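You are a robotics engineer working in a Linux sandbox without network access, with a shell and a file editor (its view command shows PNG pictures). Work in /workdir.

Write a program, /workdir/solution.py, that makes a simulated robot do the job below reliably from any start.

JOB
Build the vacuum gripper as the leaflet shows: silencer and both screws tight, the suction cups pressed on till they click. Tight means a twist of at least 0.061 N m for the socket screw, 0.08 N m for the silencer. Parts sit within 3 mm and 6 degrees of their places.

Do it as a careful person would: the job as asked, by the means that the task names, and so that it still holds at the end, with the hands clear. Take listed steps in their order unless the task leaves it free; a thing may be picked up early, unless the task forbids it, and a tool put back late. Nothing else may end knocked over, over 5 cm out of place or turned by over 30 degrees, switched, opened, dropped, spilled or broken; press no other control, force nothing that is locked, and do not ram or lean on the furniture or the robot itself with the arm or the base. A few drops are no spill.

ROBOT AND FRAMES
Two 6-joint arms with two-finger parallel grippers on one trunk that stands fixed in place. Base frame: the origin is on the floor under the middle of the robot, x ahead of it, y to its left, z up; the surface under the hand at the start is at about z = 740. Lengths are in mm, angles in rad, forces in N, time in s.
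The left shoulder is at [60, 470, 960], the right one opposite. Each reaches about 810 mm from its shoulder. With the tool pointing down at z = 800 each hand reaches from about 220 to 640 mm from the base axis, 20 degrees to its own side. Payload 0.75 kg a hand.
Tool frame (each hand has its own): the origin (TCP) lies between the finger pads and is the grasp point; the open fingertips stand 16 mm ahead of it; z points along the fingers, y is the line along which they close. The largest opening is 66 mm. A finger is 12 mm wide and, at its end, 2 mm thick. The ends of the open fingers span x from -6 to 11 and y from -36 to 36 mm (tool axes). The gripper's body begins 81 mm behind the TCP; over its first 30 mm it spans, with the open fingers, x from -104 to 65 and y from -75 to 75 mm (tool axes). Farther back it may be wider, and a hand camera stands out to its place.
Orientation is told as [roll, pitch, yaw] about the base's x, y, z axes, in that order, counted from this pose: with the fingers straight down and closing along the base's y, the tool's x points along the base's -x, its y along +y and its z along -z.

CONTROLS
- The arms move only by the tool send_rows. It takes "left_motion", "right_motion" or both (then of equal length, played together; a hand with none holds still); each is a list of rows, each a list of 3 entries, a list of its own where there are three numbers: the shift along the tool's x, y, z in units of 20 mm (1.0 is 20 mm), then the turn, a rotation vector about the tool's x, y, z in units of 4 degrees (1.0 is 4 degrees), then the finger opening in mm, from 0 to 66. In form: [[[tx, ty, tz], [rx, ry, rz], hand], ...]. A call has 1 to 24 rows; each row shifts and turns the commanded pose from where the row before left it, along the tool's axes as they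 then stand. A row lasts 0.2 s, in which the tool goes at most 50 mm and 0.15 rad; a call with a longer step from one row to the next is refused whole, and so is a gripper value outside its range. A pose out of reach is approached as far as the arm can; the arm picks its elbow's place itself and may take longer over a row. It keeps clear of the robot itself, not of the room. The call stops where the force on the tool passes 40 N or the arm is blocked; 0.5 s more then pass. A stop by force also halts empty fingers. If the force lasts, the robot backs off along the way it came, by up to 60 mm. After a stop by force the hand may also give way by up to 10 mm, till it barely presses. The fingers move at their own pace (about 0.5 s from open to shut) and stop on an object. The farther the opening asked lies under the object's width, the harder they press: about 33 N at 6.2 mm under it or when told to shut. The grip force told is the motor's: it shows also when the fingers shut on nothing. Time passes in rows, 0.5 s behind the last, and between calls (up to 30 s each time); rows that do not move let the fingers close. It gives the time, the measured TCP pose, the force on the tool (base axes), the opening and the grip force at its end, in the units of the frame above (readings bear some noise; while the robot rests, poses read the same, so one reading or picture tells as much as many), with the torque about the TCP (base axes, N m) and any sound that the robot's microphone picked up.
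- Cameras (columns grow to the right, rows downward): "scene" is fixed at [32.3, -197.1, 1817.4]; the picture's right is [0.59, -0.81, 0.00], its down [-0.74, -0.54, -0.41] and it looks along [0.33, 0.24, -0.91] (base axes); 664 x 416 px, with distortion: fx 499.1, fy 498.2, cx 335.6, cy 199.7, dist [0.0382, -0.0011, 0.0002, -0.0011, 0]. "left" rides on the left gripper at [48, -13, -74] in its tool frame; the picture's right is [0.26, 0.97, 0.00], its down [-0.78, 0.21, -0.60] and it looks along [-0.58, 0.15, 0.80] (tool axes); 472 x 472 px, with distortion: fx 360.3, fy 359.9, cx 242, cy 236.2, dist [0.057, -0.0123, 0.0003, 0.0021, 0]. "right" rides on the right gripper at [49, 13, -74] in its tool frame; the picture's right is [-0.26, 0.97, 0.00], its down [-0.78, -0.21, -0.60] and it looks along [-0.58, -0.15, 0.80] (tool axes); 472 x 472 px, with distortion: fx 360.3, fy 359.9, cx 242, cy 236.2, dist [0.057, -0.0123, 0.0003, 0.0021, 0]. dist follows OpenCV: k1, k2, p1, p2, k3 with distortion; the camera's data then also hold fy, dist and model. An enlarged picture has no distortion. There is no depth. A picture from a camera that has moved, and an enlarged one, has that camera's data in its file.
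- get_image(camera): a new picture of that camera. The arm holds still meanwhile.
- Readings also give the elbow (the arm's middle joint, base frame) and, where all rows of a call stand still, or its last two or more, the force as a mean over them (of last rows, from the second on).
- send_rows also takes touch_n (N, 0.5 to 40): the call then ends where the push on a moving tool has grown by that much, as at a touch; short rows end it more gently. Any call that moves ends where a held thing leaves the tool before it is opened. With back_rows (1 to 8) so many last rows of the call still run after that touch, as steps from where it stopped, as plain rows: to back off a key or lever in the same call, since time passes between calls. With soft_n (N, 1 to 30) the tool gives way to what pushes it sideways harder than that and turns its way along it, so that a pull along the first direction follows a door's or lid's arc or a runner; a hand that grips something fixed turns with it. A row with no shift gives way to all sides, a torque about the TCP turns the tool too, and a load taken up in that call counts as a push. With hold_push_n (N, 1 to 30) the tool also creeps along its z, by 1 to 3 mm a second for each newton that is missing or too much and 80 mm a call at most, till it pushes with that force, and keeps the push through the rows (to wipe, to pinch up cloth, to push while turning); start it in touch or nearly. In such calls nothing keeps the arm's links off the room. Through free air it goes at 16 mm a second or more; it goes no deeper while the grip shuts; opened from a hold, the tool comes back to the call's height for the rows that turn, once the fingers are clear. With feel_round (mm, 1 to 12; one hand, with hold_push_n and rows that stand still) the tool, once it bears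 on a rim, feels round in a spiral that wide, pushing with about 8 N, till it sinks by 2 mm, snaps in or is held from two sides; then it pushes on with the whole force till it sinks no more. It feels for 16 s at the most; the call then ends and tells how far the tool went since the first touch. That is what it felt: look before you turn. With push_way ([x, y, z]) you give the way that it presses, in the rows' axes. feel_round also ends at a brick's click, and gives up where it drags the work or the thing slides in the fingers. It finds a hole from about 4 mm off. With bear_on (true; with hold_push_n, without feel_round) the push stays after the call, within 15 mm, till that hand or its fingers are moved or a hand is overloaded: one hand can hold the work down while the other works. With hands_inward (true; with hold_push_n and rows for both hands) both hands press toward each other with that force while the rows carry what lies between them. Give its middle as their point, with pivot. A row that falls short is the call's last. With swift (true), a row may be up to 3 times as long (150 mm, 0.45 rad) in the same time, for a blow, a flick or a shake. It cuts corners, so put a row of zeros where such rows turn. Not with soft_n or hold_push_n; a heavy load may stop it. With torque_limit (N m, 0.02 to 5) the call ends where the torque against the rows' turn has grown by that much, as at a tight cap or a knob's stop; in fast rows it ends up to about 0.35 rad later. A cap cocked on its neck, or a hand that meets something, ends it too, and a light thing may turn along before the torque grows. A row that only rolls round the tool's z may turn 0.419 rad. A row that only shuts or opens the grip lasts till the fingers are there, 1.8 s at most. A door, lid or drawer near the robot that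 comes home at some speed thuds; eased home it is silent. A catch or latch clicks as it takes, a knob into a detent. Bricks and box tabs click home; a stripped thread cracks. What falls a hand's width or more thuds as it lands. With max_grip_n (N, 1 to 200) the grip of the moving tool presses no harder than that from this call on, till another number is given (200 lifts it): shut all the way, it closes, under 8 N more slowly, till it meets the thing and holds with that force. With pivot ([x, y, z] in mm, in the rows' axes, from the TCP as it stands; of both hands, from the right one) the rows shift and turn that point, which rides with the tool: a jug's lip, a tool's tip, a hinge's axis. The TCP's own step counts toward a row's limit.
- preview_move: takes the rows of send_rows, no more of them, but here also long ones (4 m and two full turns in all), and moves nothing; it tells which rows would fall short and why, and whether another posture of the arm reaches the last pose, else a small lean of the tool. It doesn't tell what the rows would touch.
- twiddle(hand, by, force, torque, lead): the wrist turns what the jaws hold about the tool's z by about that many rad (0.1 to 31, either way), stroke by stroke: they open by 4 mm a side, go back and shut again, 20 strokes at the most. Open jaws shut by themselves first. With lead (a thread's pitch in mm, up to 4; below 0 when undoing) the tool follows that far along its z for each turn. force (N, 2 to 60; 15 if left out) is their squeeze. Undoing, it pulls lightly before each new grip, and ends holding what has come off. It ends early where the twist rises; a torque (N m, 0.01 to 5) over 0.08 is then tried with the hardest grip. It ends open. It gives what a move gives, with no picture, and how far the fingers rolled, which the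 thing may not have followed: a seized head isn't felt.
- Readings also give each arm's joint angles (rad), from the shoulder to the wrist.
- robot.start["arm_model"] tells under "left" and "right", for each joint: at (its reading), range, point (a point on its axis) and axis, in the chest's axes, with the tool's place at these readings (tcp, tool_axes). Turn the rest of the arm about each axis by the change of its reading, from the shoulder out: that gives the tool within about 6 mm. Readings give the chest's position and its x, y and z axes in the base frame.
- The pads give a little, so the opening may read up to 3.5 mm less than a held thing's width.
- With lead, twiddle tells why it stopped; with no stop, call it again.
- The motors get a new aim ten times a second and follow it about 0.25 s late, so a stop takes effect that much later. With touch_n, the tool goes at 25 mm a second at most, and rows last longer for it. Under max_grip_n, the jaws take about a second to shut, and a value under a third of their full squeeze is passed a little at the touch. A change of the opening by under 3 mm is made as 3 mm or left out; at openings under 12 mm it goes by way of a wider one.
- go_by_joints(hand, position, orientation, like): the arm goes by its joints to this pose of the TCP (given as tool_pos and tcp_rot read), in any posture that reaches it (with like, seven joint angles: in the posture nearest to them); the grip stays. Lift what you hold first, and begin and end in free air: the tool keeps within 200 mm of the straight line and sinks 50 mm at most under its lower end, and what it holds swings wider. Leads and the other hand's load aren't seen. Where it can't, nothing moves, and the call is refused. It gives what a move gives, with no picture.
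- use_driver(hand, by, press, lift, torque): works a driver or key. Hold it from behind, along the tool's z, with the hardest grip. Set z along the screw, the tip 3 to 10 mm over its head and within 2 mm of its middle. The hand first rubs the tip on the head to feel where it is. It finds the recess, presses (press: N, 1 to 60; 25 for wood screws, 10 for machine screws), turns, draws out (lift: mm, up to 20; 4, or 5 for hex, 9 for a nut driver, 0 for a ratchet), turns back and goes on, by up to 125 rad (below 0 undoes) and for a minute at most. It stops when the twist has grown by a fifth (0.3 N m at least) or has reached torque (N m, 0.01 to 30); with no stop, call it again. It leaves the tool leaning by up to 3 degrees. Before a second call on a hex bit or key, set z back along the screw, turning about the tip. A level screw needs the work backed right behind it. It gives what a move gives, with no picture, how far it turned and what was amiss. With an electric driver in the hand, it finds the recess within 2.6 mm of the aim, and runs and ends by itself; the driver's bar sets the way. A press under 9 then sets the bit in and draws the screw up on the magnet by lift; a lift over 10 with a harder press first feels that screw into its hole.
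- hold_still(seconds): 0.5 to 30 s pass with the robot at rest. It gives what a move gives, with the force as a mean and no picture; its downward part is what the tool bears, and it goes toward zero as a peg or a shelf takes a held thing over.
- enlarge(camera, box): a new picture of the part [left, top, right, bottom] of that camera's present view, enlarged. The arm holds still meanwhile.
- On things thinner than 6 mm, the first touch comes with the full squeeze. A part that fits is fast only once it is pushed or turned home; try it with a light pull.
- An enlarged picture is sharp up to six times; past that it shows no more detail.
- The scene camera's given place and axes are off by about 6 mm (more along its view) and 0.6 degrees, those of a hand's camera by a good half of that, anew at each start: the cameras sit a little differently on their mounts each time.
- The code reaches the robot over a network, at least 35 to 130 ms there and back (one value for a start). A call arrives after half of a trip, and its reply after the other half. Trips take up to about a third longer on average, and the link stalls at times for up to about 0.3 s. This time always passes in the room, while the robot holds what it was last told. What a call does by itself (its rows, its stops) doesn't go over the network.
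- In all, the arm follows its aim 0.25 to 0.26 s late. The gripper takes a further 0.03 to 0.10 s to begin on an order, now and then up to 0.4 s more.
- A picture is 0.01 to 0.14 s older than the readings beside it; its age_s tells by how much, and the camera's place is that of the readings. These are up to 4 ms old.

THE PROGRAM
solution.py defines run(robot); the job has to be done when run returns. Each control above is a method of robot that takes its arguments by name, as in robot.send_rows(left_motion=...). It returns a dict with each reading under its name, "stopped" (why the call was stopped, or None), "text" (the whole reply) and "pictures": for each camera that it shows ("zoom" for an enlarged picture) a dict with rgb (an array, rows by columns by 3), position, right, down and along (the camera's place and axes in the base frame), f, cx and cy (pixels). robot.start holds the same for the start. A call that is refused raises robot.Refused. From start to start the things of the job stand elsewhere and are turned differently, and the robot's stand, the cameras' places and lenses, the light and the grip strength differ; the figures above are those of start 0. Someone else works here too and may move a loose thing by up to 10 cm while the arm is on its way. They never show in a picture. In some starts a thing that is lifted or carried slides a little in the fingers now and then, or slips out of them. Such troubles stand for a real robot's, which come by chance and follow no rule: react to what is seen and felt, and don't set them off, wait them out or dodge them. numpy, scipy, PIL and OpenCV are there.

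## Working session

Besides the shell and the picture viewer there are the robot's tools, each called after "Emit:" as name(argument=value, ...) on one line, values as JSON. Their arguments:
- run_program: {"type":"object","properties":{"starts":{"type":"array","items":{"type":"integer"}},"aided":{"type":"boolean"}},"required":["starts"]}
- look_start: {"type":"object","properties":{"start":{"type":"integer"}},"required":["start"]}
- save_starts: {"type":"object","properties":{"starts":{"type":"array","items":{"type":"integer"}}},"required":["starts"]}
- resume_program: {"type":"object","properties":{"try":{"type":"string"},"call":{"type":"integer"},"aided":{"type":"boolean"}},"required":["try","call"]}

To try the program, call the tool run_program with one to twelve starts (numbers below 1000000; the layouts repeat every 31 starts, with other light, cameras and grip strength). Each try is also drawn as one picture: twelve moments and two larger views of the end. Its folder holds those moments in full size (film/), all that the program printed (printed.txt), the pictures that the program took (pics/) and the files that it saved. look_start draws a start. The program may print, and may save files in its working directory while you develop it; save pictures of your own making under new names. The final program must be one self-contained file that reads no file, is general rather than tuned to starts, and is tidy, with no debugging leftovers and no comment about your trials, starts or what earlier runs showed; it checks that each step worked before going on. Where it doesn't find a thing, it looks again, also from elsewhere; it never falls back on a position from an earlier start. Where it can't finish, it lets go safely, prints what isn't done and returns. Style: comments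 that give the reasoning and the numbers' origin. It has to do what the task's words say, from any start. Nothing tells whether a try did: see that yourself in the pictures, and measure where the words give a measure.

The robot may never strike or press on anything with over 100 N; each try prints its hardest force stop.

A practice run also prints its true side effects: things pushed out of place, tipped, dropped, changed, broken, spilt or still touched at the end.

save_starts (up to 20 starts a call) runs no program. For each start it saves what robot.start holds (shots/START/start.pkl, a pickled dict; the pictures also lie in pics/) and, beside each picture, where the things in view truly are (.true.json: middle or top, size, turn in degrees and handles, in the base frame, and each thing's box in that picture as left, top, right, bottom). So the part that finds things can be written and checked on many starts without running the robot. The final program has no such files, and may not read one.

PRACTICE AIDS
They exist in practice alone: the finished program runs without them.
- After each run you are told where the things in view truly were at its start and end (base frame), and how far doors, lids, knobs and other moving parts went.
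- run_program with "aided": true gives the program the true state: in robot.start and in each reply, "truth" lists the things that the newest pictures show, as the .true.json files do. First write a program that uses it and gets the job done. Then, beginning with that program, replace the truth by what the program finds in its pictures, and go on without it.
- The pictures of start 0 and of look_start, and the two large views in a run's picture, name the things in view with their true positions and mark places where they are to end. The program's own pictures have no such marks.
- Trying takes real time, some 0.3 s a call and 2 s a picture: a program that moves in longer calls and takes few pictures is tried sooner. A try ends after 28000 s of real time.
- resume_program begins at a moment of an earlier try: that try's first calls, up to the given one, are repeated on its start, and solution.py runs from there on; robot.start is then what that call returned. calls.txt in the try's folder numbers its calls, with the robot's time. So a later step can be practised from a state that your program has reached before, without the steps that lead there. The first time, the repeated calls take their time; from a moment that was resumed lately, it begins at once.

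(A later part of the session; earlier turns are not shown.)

```bash
cd /workdir; wc -l src/*.py; cat src/80_job.py
```

```text
   172 src/10_base.py
   235 src/20_arm.py
   224 src/30_vision.py
   112 src/35_body.py
   215 src/40_parts.py
   251 src/45_bench.py
   100 src/50_survey.py
   302 src/60_plan.py
   309 src/70_handle.py
   138 src/75_tighten.py
    92 src/80_job.py
  2150 total
# ---------------------------------------------------------------------------------------------
# The job
# ---------------------------------------------------------------------------------------------


class Job:
    def __init__(self, robot):
        self.arms = left, right = [Arm(robot, hand) for hand in SIDE]
        left.other, right.other = right, left
        self.bench = None
        self.tight = []
        self.surveys = 0
        self.unsure = False  # whether things may have moved since the last look around

    def get_bearings(self):
        views = []
        self.arms[1].swing([parked("right")], rest=0)
        for arm in self.arms:
            own = survey(arm)
            arm.swing([parked(arm.hand)], rest=0)
            balance_on_table(arm, own)
            views += own
        self.bench = Bench(toward_ejector(calibrate(self.arms, views), views))
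        self.bench.map_out(views)
        self.unsure = any(self.bench.missing(kind) for kind in SEATINGS)

    def look_around(self):
        """Map the bench anew, each time from other places."""
        self.surveys += 1
        views = []
        for arm in self.arms:
            park(arm, self.bench)
        for arm in self.arms:
            arm.grip = OPEN
            views += survey(arm, aside=0.15 * np.sin(2 * self.surveys))
            for pose in calibration_poses(arm, self.bench.body.pose):
                arm.swing([pose])
                views.append(arm.look())
            arm.swing([parked(arm.hand)], rest=0)
        self.bench.map_out(views)
        self.unsure = False

    def step(self):
        """Do the next thing in the leaflet's order; tell whether there was one."""
        bench = self.bench
        for kind in SEATINGS:
            if seats := bench.free_seats(kind):
                if self.unsure or not bench.loose(kind):
                    self.look_around()
                move = next_move(self.arms, bench, seats)
                carry(bench, move, move.goal in seats)
                return True
            for part in bench.fitted:
                if part.kind is kind and kind in THREADS and part not in self.tight:
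                    tighten(self.arms, bench, part)
                    self.tight.append(part)
                    return True
        return False

    def back_off(self):
        """Open a hand that is down among the things, and draw it out."""
        for arm in self.arms:
            if arm.held or arm.pose[2, 3] < 900:
                arm.held = None
                arm.set_grip(max(arm.grip, min(arm.opening + 14, OPEN)))
                arm.line(backed(arm.pose))

    def work(self):
        """Take step after step, for as long as one in several gets the job further."""
        in_vain = 0
        while in_vain < 10:
            done = len(self.bench.fitted) + len(self.tight)
            try:
                trace_step(self)  #DEV
                if not self.step():
                    return
            except Moved as trouble:
                log('TROUBLE', trouble)  #DEV
                self.unsure = any(self.bench.missing(kind) for kind in SEATINGS)
            except Trouble as trouble:
                log('TROUBLE', trouble)  #DEV
                self.unsure = True
                self.back_off()
            in_vain = 0 if len(self.bench.fitted) + len(self.tight) > done else in_vain + 1


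def run(robot):
    job = Job(robot)
    job.get_bearings()
    job.work()
    for arm in job.arms:
        park(arm, job.bench)
```

```bash
cd /workdir; cat src/70_handle.py
```

```text
# ---------------------------------------------------------------------------------------------
# Fetching a part
# ---------------------------------------------------------------------------------------------


class Moved(Trouble):
    """Things are no longer where they were seen."""


def climb(hand, pose, height):
    """Poses straight up from this one, but drawn in where the reach ends, and tilted where the
    wrist's range does."""
    poses, limit = [pose], max(stretch(hand, pose), 575)
    steps = int(np.ceil((height - 1 - pose[2, 3]) / 40))
    for z in np.linspace(pose[2, 3], height, max(steps, 0) + 1)[1:]:
        pose = raised(pose, z - pose[2, 3])
        while stretch(hand, pose) > limit + 4:
            wrist = apply(pose, -HAND * UP)
            pose = shifted(pose, 2 * unit((shoulder(hand) - wrist) * (1, 1, 0)))
        pose = forward(hand, np.clip(backward(hand, pose), JOINT_LOW, JOINT_HIGH))
        poses.append(pose)
    return poses


def travel(arm, bench, target, rest=1):
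    """Go up, over and down to a pose in the open, at the lowest height that leaves room."""
    points = hand_points(round(max(arm.grip, arm.opening)))
    if arm.held:
        points = np.r_[points, arm.held.points]

    def risk(height):
        up, down = climb(arm.hand, arm.pose, height), climb(arm.hand, target, height)[::-1]
        ends = [backward(arm.hand, pose) for pose in (up[-1], down[0])]
        room = min(gaps(arm, forward(arm.hand, q), points, bench.things).min() for q in np.linspace(*ends, 25))
        return max(35 - room, 0) + height / 100, [up, down[:1], down]

    _, legs = min(map(risk, (TABLE, 880, 930, 990, HIGH)), key=first)
    arm.swing(*[leg for leg in legs if len(leg) > 1 or leg is legs[1]], rest=rest)


def park(arm, bench):
    if length(arm.pose[:3, 3] - parked(arm.hand)[:3, 3]) > 30:
        travel(arm, bench, parked(arm.hand), rest=0)


def sight(part, view, covers):
    """The pose of a resting part as a close picture has it, or None if it is not about there."""
    kind = part.kind
    seen = inverse(view.camera) @ part.pose
    outline = part.outline(seen, covers)
    if len(outline) < 0.25 * len(kind.outline(seen)):
        return None if is_gone(part, [view]) else part.pose
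    seen = best_shift(view, kind.plane(view), view.fingers, outline, seen, 7)
    found = Thing(kind, view.camera @ seen)
    reaches = (5, 3, 2, 1, 0.6) if kind is KEEPER else (2, 1.2, 0.6)
    fit = fit_resting(found, [view], reaches, (3, 3, 3), covers)
    score = 1 if kind is SCREW else likeness(found, [view])
    if kind is not KEEPER:
        # A small part's size tells its distance poorly; its height is known better than that.
        ray, doubt = unit(found.middle - view.camera[:3, 3]), np.array([4, 4, 1.2])
        slide = (part.middle - found.middle) @ (ray / doubt**2) / length(ray / doubt) ** 2
        found.pose = shifted(found.pose, slide * ray)
    log('sight', found.middle - part.middle, fit.x, fit.count, '%.2f %.2f' % (fit.share, score), true_of(kind, found.middle))  #DEV
    if fit.share > 0.4 and score > 0.5 and length(found.middle - part.middle) < 9:
        return found.pose
    return None


def close_look(arm, part):
    return arm.look() if part.kind is KEEPER else arm.look(part.middle, 32)


def pick(bench, move):
    arm, part = move.arm, move.part
    hold = inverse(move.pick) @ part.pose
    park(arm.other, bench)
    arm.grip = move.grasp.opening
    travel(arm, bench, backed(move.pick))
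    close = close_look(arm, part)
    if bench.take_stock([arm.look()]):
        raise Moved("something has been moved")
    pose = sight(part, close, bench.besides(part))
    if pose is not None:
        part.pose, move.pick = pose, pose @ inverse(hold)
    elif all(length(part.middle - place) > 6 for place in bench.doubted):
        # If the next look around finds it here again, that outweighs one close picture.
        bench.doubted.append(part.middle)
        bench.others.remove(part)
        raise Moved(f"the {part.kind.name} is not where it was seen")
    arm.settle(backed(move.pick), 2.0, 3.0)
    arm.line(move.pick)
    arm.settle(move.pick, 0.7, 0.8)
    log('at grasp', apply(inverse(arm.pose), move.pick[:3, 3]))  #DEV
    if length((arm.pose - move.pick)[:3, 3]) > 3.5:
        raise Trouble(f"the hand did not get to the {part.kind.name}")
    arm.set_grip(0)
    log('width', arm.opening, arm.read('gripper_force'), apply(inverse(arm.pose), move.pick[:3, 3]))  #DEV
    if not move.grasp.is_firm(arm):
        raise Trouble(f"the fingers missed the {part.kind.name}")
    # The fingers have centred the part between them and squared it with their faces.
    miss = inverse(arm.pose) @ move.pick
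    arm.held = Thing(part.kind, frame(about_y(miss[0, 2]), miss[:3, 3] * (1, 0, 1)) @ hold)
    bench.picked_up(part)
    arm.line(raised(arm.pose, STAND_OFF))


def check_hold(arm, view):
    """Correct the held part's pose: it can slide between the pads and swivel about their normal."""
    kind, pad = arm.held.kind, np.array([PAD_X, 0, TIP - 6])
    # A cup's bellows are squeezed oval.
    squeezed = frame(np.diag([1, min(arm.opening / 27.8, 1) if kind is CUP else 1, 1]))
    tool, in_camera, plane = view.tool @ squeezed, inverse(arm.mount) @ squeezed, kind.plane(view)

    def slipped(hold, x):
        return frame(turn_by(x[3:]), pad + x[:3]) @ shifted(hold, -pad)

    def refined(hold, slide, swivel):
        fit, _ = fit_part(kind, [view], lambda x: tool @ slipped(hold, x),
                          (slide, 0.3 + 3 * abs(lean), slide, 0.005 + abs(lean) / 6, swivel, 0.005),
                          (4, 2.5, 1.5, 0.8))
        return fit, slipped(hold, fit.x)

    def swivelled(angle):
        seen = in_camera @ slipped(hold, np.array([0, 0, 0, 0, angle, 0]))
        seen = best_shift(view, plane, view.fingers, kind.outline(seen), seen, 14, in_camera[:3, ::2].T)
        return refined(np.linalg.inv(in_camera) @ seen, 2.0, 0.1)

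    def merit(find):
        return find[0].count * find[0].share ** 3

    # Fingers that lean across a part may have squared it with their faces, or partly so.
    lean = np.arcsin(arm.held.pose[1, 2])
    squaring = lean * unit(np.cross((0, 1, 0), arm.held.pose[:3, 2]))
    fit, hold = max((refined(slipped(arm.held.pose, np.r_[0, 0, 0, share * squaring]), 0.7, 0.02)
                     for share in np.linspace(0, 1, 1 + round(abs(lean) / 0.12))), key=merit)
    trace_hold(arm, view, fit, hold)  #DEV
    if fit.share < 0.8:
        rival, pose = max(map(swivelled, np.arange(-1.6, 1.7, 0.2)), key=merit)
        trace_hold(arm, view, rival, pose)  #DEV
        # Mostly the part sits as it was taken, so another pose has to be clearly better.
        if rival.share > max(min(0.65, fit.share + 0.3), fit.share + 0.15) and rival.count > fit.count + 10:
            arm.held.pose = pose
            return
    if fit.share > 0.5:
        arm.held.pose = hold


def look_at_held(move):
    """Make sure that the part is still held; tell whether it sits about as it did."""
    arm, before = move.arm, move.arm.held.pose
    if not move.grasp.is_firm(arm):
        raise Trouble(f"the {move.part.kind.name} has slipped out of the fingers")
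    middle = None if move.part.kind is KEEPER else apply(arm.pose, arm.held.middle)
    check_hold(arm, arm.look(middle, 30))
    slip = inverse(before) @ arm.held.pose
    return length(slip[:3, 3]) < 4 and length(turn_vector(slip[:3, :3])) < 0.1


def seeming_shift(bench, view):
    """How far off its place the body seems from this posture; aiming there cancels the arm's error."""
    top, held = next((part for part in bench.fitted if part.kind is KEEPER), bench.body), view.arm.held
    covers = bench.besides(top) + ([Thing(held.kind, view.tool @ held.pose)] if held else [])
    fit, _ = fit_part(top.kind, [view], lambda x: shifted(top.pose, x), (1, 1, 0.5), (4, 2, 1), covers)
    log('body', fit.x, fit.count, '%.2f' % fit.share)  #DEV
    return fit.x * (fit.count > 25 and fit.share > 0.55)


def holding_at(arm, goal, near):
    """The tool pose, close to near, that has the held part at goal."""
    held = near @ arm.held.pose
    if arm.held.kind is KEEPER:
        turn = goal[:3, :3] @ about_z(np.pi * (goal[:3, 0] @ held[:3, 0] < 0))
    else:
        turn = turn_onto(held[:3, 2], goal[:3, 2]) @ held[:3, :3]
    return frame(turn, goal[:3, 3]) @ inverse(arm.held.pose)


def bring_over(bench, move, height):
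    """Carry the held part to that height above its goal, and allow for how it has slipped."""
    for _ in range(3):
        travel(move.arm, bench, raised(holding_at(move.arm, move.goal.pose, move.put), height))
        if look_at_held(move):
            return
        move.aim_at(bench, [move.goal])
    raise Trouble(f"the {move.part.kind.name} keeps slipping in the fingers")


def let_go(move):
    arm = move.arm
    arm.relax()
    arm.held = None
    arm.set_grip(move.grasp.opening)
    arm.line(backed(arm.pose))


def set_down(bench, move):
    """Lower the held part until something bears it, and let go of it."""
    bring_over(bench, move, 25)
    arm = move.arm
    tool = holding_at(arm, move.goal.pose, arm.pose)
    sink(arm, hover(arm, tool), 6, [2])
    place = (arm.pose @ arm.held.pose)[:2, 3]
    let_go(move)
    return Thing(move.part.kind, frame(move.goal.pose[:3, :3], (*place, move.goal.pose[2, 3])))


# ---------------------------------------------------------------------------------------------
# Fitting a part
# ---------------------------------------------------------------------------------------------

# Where else to try when a part meets the rim: two rings about the aim.
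SEARCH = [np.zeros(3)] + [radius * about_z(2 * np.pi * i / count)[:, 0]
                          for radius, count in ((1.3, 5), (2.6, 9)) for i in range(0, 2 * count, 2)]


def hover(arm, tool, sideways=0.5):
    """Come to rest just above a pose; return the pose at its height straight below the tool."""
    arm.line(raised(tool, 3.5), pace=10)
    arm.settle(raised(tool, 3.5), sideways, 1.5)
    trace_hover(arm, tool)  #DEV
    return raised(arm.pose, tool[2, 3] - arm.pose[2, 3])


def sink(arm, mouth, depth, forces):
    """Lower the tool from a pose in small steps, pushing harder where it sticks; return how far."""
    sunk, clicks = -3.0, arm.held.kind is CUP and len(forces) > 1
    arm.sounds = ""
    for force in forces:
        if force > 10 and sunk < 3:
            break  # on a rim, a hard push would only tip the part over in the fingers
        while True:
            before, step = sunk, 2.5 if sunk < 4 else 6
            arm.press(raised(mouth, -min(max(sunk, 0) + step, depth + 1)), force)
            sunk = mouth[2, 3] - arm.pose[2, 3]
            log('  sink', force, arm.pose[:3, 3] - mouth[:3, 3], arm.read('contact_force'), arm.opening)  #DEV
            is_stuck = sunk < before + 0.8
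            if "snap" in arm.sounds if clicks else sunk > depth - (0.12 * depth + 0.5 if is_stuck else 0.5):
                return sunk
            if is_stuck:
                break
    return sunk


def is_seated(bench, arm, part):
    """Look whether a part that was just let go of stays in its seat; in doubt, look from elsewhere."""
    if sight(part, close_look(arm, part), bench.things) is not None:
        return True
    views = []
    for pose in list(calibration_poses(arm, bench.body.pose))[:3]:
        travel(arm, bench, pose)
        views.append(arm.look(part.middle, 90))
    log('second look', likeness(part, views))  #DEV
    return likeness(part, views) > 0.5


def insert(bench, move):
    """Put the held part in its seat and let go of it."""
    arm, kind = move.arm, move.part.kind
    seating = SEATINGS[kind]
    for tried, offset in enumerate(SEARCH):
        if tried % 2 == 0:
            bring_over(bench, move, seating.lies + 22)
            goal = shifted(move.goal.pose, seeming_shift(bench, arm.look()))
            aim = raised(holding_at(arm, goal, arm.pose), seating.lies)
        sunk = sink(arm, hover(arm, shifted(aim, offset)), seating.release, seating.forces)
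        if "snap" in arm.sounds if kind is CUP else sunk > 0.55 * seating.release:
            break
    else:
        raise Trouble(f"the {kind.name} did not go in")
    let_go(move)
    # A screw hardly shows against the keeper; the fingers feel for it when they come to turn it.
    if kind is not SCREW and not is_seated(bench, arm, Thing(kind, goal)):
        raise Trouble(f"the {kind.name} did not stay in its place")
    return move.goal


def deliver(bench, move, to_seat):
    stands_in_hole = move.part.kind is SCREW and move.goal.pose[2, 2] > 0.999
    part = insert(bench, move) if to_seat or stands_in_hole else set_down(bench, move)
    (bench.fitted.append if to_seat else bench.put_down)(part)


def put_back(bench, move):
    """Put down a part that did not get to its goal, if need be wherever there is room."""
    arm, kind = move.arm, move.part.kind
    places = [move.part] + standing_stops(bench, kind) + lying_stops(bench, kind)
    for _ in range(3):
        if arm.held and move.grasp.is_firm(arm):
            with contextlib.suppress(Trouble):
                arm.line(raised(arm.pose, 30))
                look_at_held(move)
                move.aim_at(bench, places + hanging_stops(bench, arm))
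                places = [place for place in places if place is not move.goal]
                deliver(bench, move, to_seat=False)


def carry(bench, move, to_seat):
    try:
        pick(bench, move)
        deliver(bench, move, to_seat)
    except Moved:
        raise
    except Trouble:
        log('PUT BACK', sys.exc_info()[1]) if move.arm.held else 0  #DEV
        move.grasp.cost += 1.0  # so that the next try differs
        put_back(bench, move)
        raise
```

```bash
cd /workdir; cat src/10_base.py src/20_arm.py
```

```text
"""Builds the vacuum gripper of the leaflet: silencer, four stems, keeper, two screws, four cups.

Poses are 4 x 4 matrices in the base frame; lengths are in mm and angles in rad.
"""
import contextlib
import functools
import itertools

import cv2
import numpy as np
from scipy import ndimage
from scipy.optimize import least_squares, linear_sum_assignment
from scipy.spatial.transform import Rotation

# ---------------------------------------------------------------------------------------------
# Geometry
# ---------------------------------------------------------------------------------------------

UP = np.array([0.0, 0.0, 1.0])
TOOL_DOWN = np.diag([-1.0, 1.0, -1.0])  # the tool's axes at roll = pitch = yaw = 0


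class Trouble(Exception):
    """A step did not work; whoever catches it looks again, tries anew or gives up."""


def first(pair):
    return pair[0]


def frame(turn=None, place=(0, 0, 0)):
    pose = np.eye(4)
    if turn is not None:
        pose[:3, :3] = turn
    pose[:3, 3] = place
    return pose


def inverse(pose):
    return frame(pose[:3, :3].T, -pose[:3, :3].T @ pose[:3, 3])


def apply(pose, points):
    return np.asarray(points, float) @ pose[:3, :3].T + pose[:3, 3]


def shifted(pose, by):
    return frame(pose[:3, :3], pose[:3, 3] + by)


def raised(pose, height):
    return shifted(pose, UP * height)


def turn_by(vector):
    return cv2.Rodrigues(np.asarray(vector, float))[0]


def turn_vector(turn):
    return Rotation.from_matrix(turn).as_rotvec()


def nudged(pose, step):
    """The pose after a small shift (step[:3]) and turn (step[3:]) in its own axes."""
    return pose @ frame(turn_by(step[3:]), step[:3])


def about_y(angle):
    c, s = np.cos(angle), np.sin(angle)
    return np.array([[c, 0, s], [0, 1.0, 0], [-s, 0, c]])


def about_z(angle):
    c, s = np.cos(angle), np.sin(angle)
    return np.array([[c, -s, 0], [s, c, 0], [0, 0, 1.0]])


def length(vector):
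    return float(np.linalg.norm(vector))


def unit(vectors):
    vectors = np.asarray(vectors, float)
    return vectors / np.maximum(np.linalg.norm(vectors, axis=-1, keepdims=True), 1e-9)


def angle_between(a, b):
    return float(np.arccos(np.clip(unit(a) @ unit(b), -1, 1)))


def bearing(vector):
    return float(np.arctan2(vector[1], vector[0]))


def turn_onto(a, b):
    """The shortest turn that takes direction a to direction b."""
    return turn_by(unit(np.cross(a, b)) * angle_between(a, b))


def between(a, b, share):
    """The pose that share of the way along the straight line from pose a to pose b."""
    turn = a[:3, :3] @ turn_by(share * turn_vector(a[:3, :3].T @ b[:3, :3]))
    return frame(turn, a[:3, 3] + share * (b[:3, 3] - a[:3, 3]))


def tool_turn(heading, tilt):
    """Tool axes with a level closing line and the fingers leaning by tilt toward heading."""
    return about_z(heading) @ about_y(-tilt) @ TOOL_DOWN


# ---------------------------------------------------------------------------------------------
# Arm kinematics. The lengths and ranges are those of robot.start["arm_model"]; its third joint
# has no range and is left out.
# ---------------------------------------------------------------------------------------------

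SIDE = {"left": 1.0, "right": -1.0}
UPPER_ARM, ELBOW_CRANK, FOREARM, HAND = 305.85, 0.196, 300.0, 199.7
# The ranges less a margin for the readings' errors. The wrist stays bent to one side, since its
# two roll joints would flip over on the way to the other.
JOINT_LOW = np.array([-2.9, -1.7, 0.15, -2.85, 0.25, -2.85])
JOINT_HIGH = np.array([2.9, 1.2, 3.0, 2.85, 2.05, 2.85])


def shoulder(hand):
    return np.array([60.0, 470.0 * SIDE[hand], 960.0])


def chain(hand, q):
    """The tool's pose, and a point on and the direction of each joint's axis."""
    mirror = -SIDE[hand]
    waist = about_z(mirror * q[0])
    start = shoulder(hand)
    elbow = start + waist @ about_y(q[1] + ELBOW_CRANK)[:, 2] * UPPER_ARM
    forearm = waist @ about_y(q[1] + q[2]) @ about_z(mirror * q[3])
    wrist = elbow + forearm[:, 2] * FOREARM
    tool = forearm @ about_y(q[4]) @ about_z(mirror * q[5])
    points = np.array([start, start, elbow, wrist, wrist, wrist])
    axes = np.array([mirror * UP, waist[:, 1], waist[:, 1], mirror * forearm[:, 2],
                     forearm[:, 1], mirror * tool[:, 2]])
    return frame(tool, wrist + tool[:, 2] * HAND), points, axes


def forward(hand, q):
    return chain(hand, q)[0]


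def levers(hand, q):
    """How far the TCP goes for each rad of each joint (3 x 6)."""
    pose, points, axes = chain(hand, q)
    return np.cross(axes, pose[:3, 3] - points).T


def stretch(hand, pose):
    """The distance from the shoulder to the wrist."""
    return length(pose[:3, 3] - pose[:3, 2] * HAND - shoulder(hand))


def backward(hand, pose):
    """The elbow-up joint angles for a tool pose; one out of reach gives the stretched arm."""
    mirror = -SIDE[hand]
    wrist = pose[:3, 3] - pose[:3, 2] * HAND - shoulder(hand)
    span = min(length(wrist), UPPER_ARM + FOREARM - 0.5)
    slope = np.arctan2(length(wrist[:2]), wrist[2])
    upper = slope - np.arccos((UPPER_ARM**2 + span**2 - FOREARM**2) / (2 * UPPER_ARM * span))
    fore = slope + np.arccos((FOREARM**2 + span**2 - UPPER_ARM**2) / (2 * FOREARM * span))
    rest = (about_z(bearing(wrist)) @ about_y(fore)).T @ pose[:3, :3]
    return np.array([mirror * bearing(wrist), upper - ELBOW_CRANK, fore - upper + ELBOW_CRANK,
                     mirror * np.arctan2(rest[1, 2], rest[0, 2]),
                     np.arccos(np.clip(rest[2, 2], -1, 1)),
                     mirror * np.arctan2(rest[2, 1], -rest[2, 0])])


# ---------------------------------------------------------------------------------------------
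# One arm: where it truly is, and how to move it in spite of its friction
# ---------------------------------------------------------------------------------------------

OPEN = 66.0
ROW_MM, ROW_RAD, ROLL_RAD, ROWS_PER_CALL = 48.0, 0.145, 0.41, 24  # inside the limits of send_rows
STIFFNESS = np.array([43, 265, 227, 78, 80, 10.4]) * 1000  # of the joints, in N mm / rad


class Stopped(Trouble):
    """A move was ended early: by a force, by the arm's limits, or by a part leaving the fingers."""


class Arm:
    def __init__(self, robot, hand):
        self.robot, self.hand = robot, hand
        self.reply = robot.start
        self.other = self           # the other arm, which shares each reply
        self.held = None            # the part in the fingers, with its pose in the tool's axes
        self.offsets = np.zeros(6)  # true joint angles minus their readings
        self.aim = forward(hand, self.reading + self.lead(self.reading, np.zeros(6)))
        self.way = np.zeros(6)      # the direction in which each joint was last driven
        self.grip = OPEN
        self.sounds = ""            # what has been heard during this arm's moves
        self.white_balance = np.ones(3, np.float32)
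        read = frame(Rotation.from_euler("xyz", self.read("tcp_rot")).as_matrix() @ TOOL_DOWN,
                     self.read("tool_pos"))
        self.given_mount = inverse(read) @ given_pose(robot.start["pictures"][hand])
        self.mount = self.given_mount  # the camera's true pose in the tool's axes

    def read(self, name):
        return np.array(self.reply[f"{self.hand}_{name}"], float)

    @property
    def reading(self):
        """The joint readings. They come in steps of 1.5 mrad; the TCP's reading refines them."""
        q = np.delete(self.read("joint angles"), 2)
        miss = self.read("tool_pos") - forward(self.hand, q)[:3, 3]
        return q + np.linalg.pinv(levers(self.hand, q)) @ miss

    @property
    def joints(self):
        return self.reading + self.offsets

    @property
    def pose(self):
        return forward(self.hand, self.joints)

    @property
    def opening(self):
        return float(self.read("grip_width"))

    @property
    def twist(self):
        """The torque in N m against a clockwise roll. It is the last joint's, with little friction."""
        return -float(self.read("ft_torque") @ forward(self.hand, self.reading)[:3, 2])

    def lead(self, q, way):
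        """How far each joint's command must lie ahead of the joint to drive it that way.

        A joint stays put until its spring beats its friction, and gravity bends the spring.
        At the shoulder both grow with the arm's overhang.
        """
        overhang = UPPER_ARM * np.sin(q[1] + ELBOW_CRANK)
        slack = np.array([2.4, 13.5 + 0.032 * overhang, 6.0, 2.0, 3.0, 2.5])
        sag = np.array([0.0, -0.07 * overhang, 3.0, 0.0, -15.0, 0.0])
        return (sag + slack * way) / 1000

    def row(self, start, end):
        step = inverse(start) @ end
        return [(step[:3, 3] / 20).tolist(), (np.degrees(turn_vector(step[:3, :3])) / 4).tolist(),
                float(self.grip)]

    def send(self, aims):
        """Command the given poses, a row for each, or more where the step is too long."""
        rows = []
        for aim in aims:
            step = inverse(self.aim) @ aim
            parts = int(max(length(step[:3, 3]) / ROW_MM,
                            length(turn_vector(step[:3, :3])) / ROW_RAD)) + 1
            poses = [between(self.aim, aim, i / parts) for i in range(parts + 1)]
            rows += [self.row(a, b) for a, b in zip(poses, poses[1:])]
            self.aim = aim
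        self.play(rows)

    def play(self, rows):
        for first in range(0, len(rows), ROWS_PER_CALL):
            motion = {f"{self.hand}_motion": rows[first:first + ROWS_PER_CALL]}
            try:
                self.reply = self.other.reply = self.robot.send_rows(**motion)
            except self.robot.Refused as refusal:
                raise Trouble(f"a move was refused: {refusal}") from refusal
            self.sounds += str(self.reply.get("heard") or "")
            if self.reply["stopped"]:
                self.aim, self.way = forward(self.hand, self.reading), np.zeros(6)
                raise Stopped(self.reply["stopped"])
            if any("out of reach" in key for key in self.reply):
                # A row that falls short ends the call.
                wanted = self.aim
                self.anchor(False)
                if length((wanted - self.aim)[:3, 3]) > 12 or abs(wanted - self.aim)[:3, :3].max() > 0.08:
                    raise Stopped("the arm could not follow")
                break
        trace_send(self)  #DEV

    def anchor(self, moved):
        """Infer the commanded pose, from which rows count, but which the robot does not tell.

        In the open, a joint that has just moved trails its command by the lead, and none by more.
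        """
        q = self.reading
        ahead = np.clip(backward(self.hand, self.aim) - q, self.lead(q, -1), self.lead(q, 1))
        self.aim = forward(self.hand, q + np.where(moved, self.lead(q, self.way), ahead))

    def bend(self, q, force):
        """How far past its place each joint is commanded so that the tool bears down with a force.

        A command that merely lay deeper would also push sideways, most of all with a leaning hand.
        """
        return -force * levers(self.hand, q + self.offsets)[2] / STIFFNESS

    def follow(self, path, rest=0, force=0.0):
        """Drive the joints through true angles, a row for each, with the friction made good."""
        start = last = self.reading
        aims = []
        for index, q in enumerate(np.array(path) - self.offsets):
            way = np.where(abs(q - last) > 3e-4, np.sign(q - last), self.way)
            if index == 0 and (way[1:3] != self.way[1:3]).any():
                # Take up the big joints' slack first, or the small ones would set off alone.
                aims.append(last + self.lead(last, way) + self.bend(last, force))
            aims.append(q + self.lead(q, way) + self.bend(q, force))
            self.way, last = way, q
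        self.send([forward(self.hand, aim) for aim in aims + aims[-1:] * rest])
        if not force:
            self.anchor(abs(self.reading - start) > 2e-3)

    def line(self, target, pace=14.0):
        """Go straight to a true pose, by at most pace mm a row."""
        start = self.pose
        step = inverse(start) @ target
        rows = max(length(step[:3, 3]) / pace, length(turn_vector(step[:3, :3])) / 0.12)
        path = [backward(self.hand, between(start, target, share)) for share in eased(rows)]
        self.follow(path, rest=1)

    def swing(self, *legs, rest=1):
        """Go by the joints through lists of true poses, slowing down at the end of each list."""
        path = [self.joints]
        for leg in legs:
            angles = joint_path(self.hand, path[-1], leg)
            poses = [forward(self.hand, q) for q in angles]
            steps = [inverse(a) @ b for a, b in zip(poses[:1] + poses, poses)]
            rows = np.cumsum([max(length(step[:3, 3]) / 44, length(turn_vector(step[:3, :3])) / 0.135)
                              for step in steps])
            path += [[np.interp(share * rows[-1], rows, joint) for joint in angles.T]
                     for share in eased(rows[-1])]
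        self.follow(path[1:], rest)

    def settle(self, target, sideways, upward):
        """Bring the fingertips, or the held part's foot, that near to their place at a true pose."""
        spot = self.held.pose[:3, 3] if self.held else UP * TIP

        def misses(q):
            pose = forward(self.hand, q)
            return np.r_[(apply(pose, spot) - apply(target, spot)) / (sideways, sideways, upward),
                         turn_vector(target[:3, :3].T @ pose[:3, :3]) / 0.03]

        # Each move lands nearly 1 mm off by chance, so with every try a little less will do.
        for allowed in np.linspace(1.2, 3.0, 10):
            q, miss = self.joints, misses(self.joints)
            if length(miss) < allowed or self.read("contact_force")[2] > 9:
                return  # there, or borne by something
            slopes = np.array([misses(q + step) - miss for step in np.eye(6) * 1e-4]).T * 1e4
            # Turning a big joint back through its slack lands about 1 mm off, so it may sit out.
            steps = [-np.linalg.pinv(slopes * (1, upper, elbow, 1, 1, 1)) @ miss
                     for upper in (0, 1) for elbow in (0, 1)]
            step = min(steps, key=lambda step: length(miss + slopes @ step) ** 2
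                       + (step * self.way < -3e-4) @ (0, 0.8, 0.4, 0, 0, 0))
            self.follow([q + step * min(0.85, 0.08 / (length(step) + 1e-9))], rest=1)

    def press(self, pose, force, rows=3):
        """Go to a true pose, and bear down with a force on whatever is there."""
        q = backward(self.hand, pose)
        self.way = np.sign(np.round(backward(self.hand, raised(pose, -np.sign(force))) - q, 4))
        start, q = backward(self.hand, self.aim), q - self.offsets
        end = q + self.lead(q, self.way) + self.bend(q, force)
        self.send([forward(self.hand, aim) for aim in np.linspace(start, end, rows + 1)[1:]])

    def relax(self):
        """Take the strain off the joints, which would otherwise creep on."""
        self.press(self.pose, 0, rows=2)

        self.grip = opening
        self.send([self.aim])

    def roll(self, angle):
        """Turn the last joint alone, which may go faster than the others."""
        steps = int(abs(angle) / ROLL_RAD) + 1
        self.aim = self.aim @ frame(about_z(angle))
        self.play([self.row(frame(), frame(about_z(angle / steps)))] * steps)

    def look(self, point=None, radius=None):
        """A picture, enlarged to a ball around a point if one is given."""
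        lens = self.robot.start["pictures"][self.hand]
        height, width = lens["rgb"].shape[:2]
        box = np.array([0, 0, width, height])
        if point is not None:
            x, y, depth = apply(inverse(self.pose @ self.mount), point)
            half = np.clip(lens["f"] * radius / depth, width / 12, min(width, height) / 2)
            middle = np.array([lens["cx"], lens["cy"]]) + lens["f"] * np.array([x, y]) / depth
            middle = np.clip(middle, half, np.array([width, height]) - half)
            box = np.r_[middle - half, middle + half]
        reply = self.robot.enlarge(camera=self.hand, box=[int(round(v)) for v in box])
        return View(reply["pictures"]["zoom"], self)


def joint_path(hand, start, poses):
    """Joint angles that go evenly from pose to pose. Such a path never leaves the arm's reach."""
    stops = [start] + [backward(hand, pose) for pose in poses]
    return np.concatenate([np.linspace(a, b, 9) for a, b in zip(stops, stops[1:])])


def eased(rows):
    """Shares of a way that takes that many full rows, with a gentle start and end."""
    if rows < 0.25:
        return [1.0]
    steps = np.array([0.5] * int(rows > 0.85) + [1.0] * int(np.ceil(max(rows - 1.35, 0))) + [0.6, 0.25])
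    return np.cumsum(steps) / steps.sum()


def given_pose(picture):
    axes = np.array([picture["right"], picture["down"], picture["along"]]).T
    return frame(Rotation.from_matrix(axes).as_matrix(), picture["position"])
```

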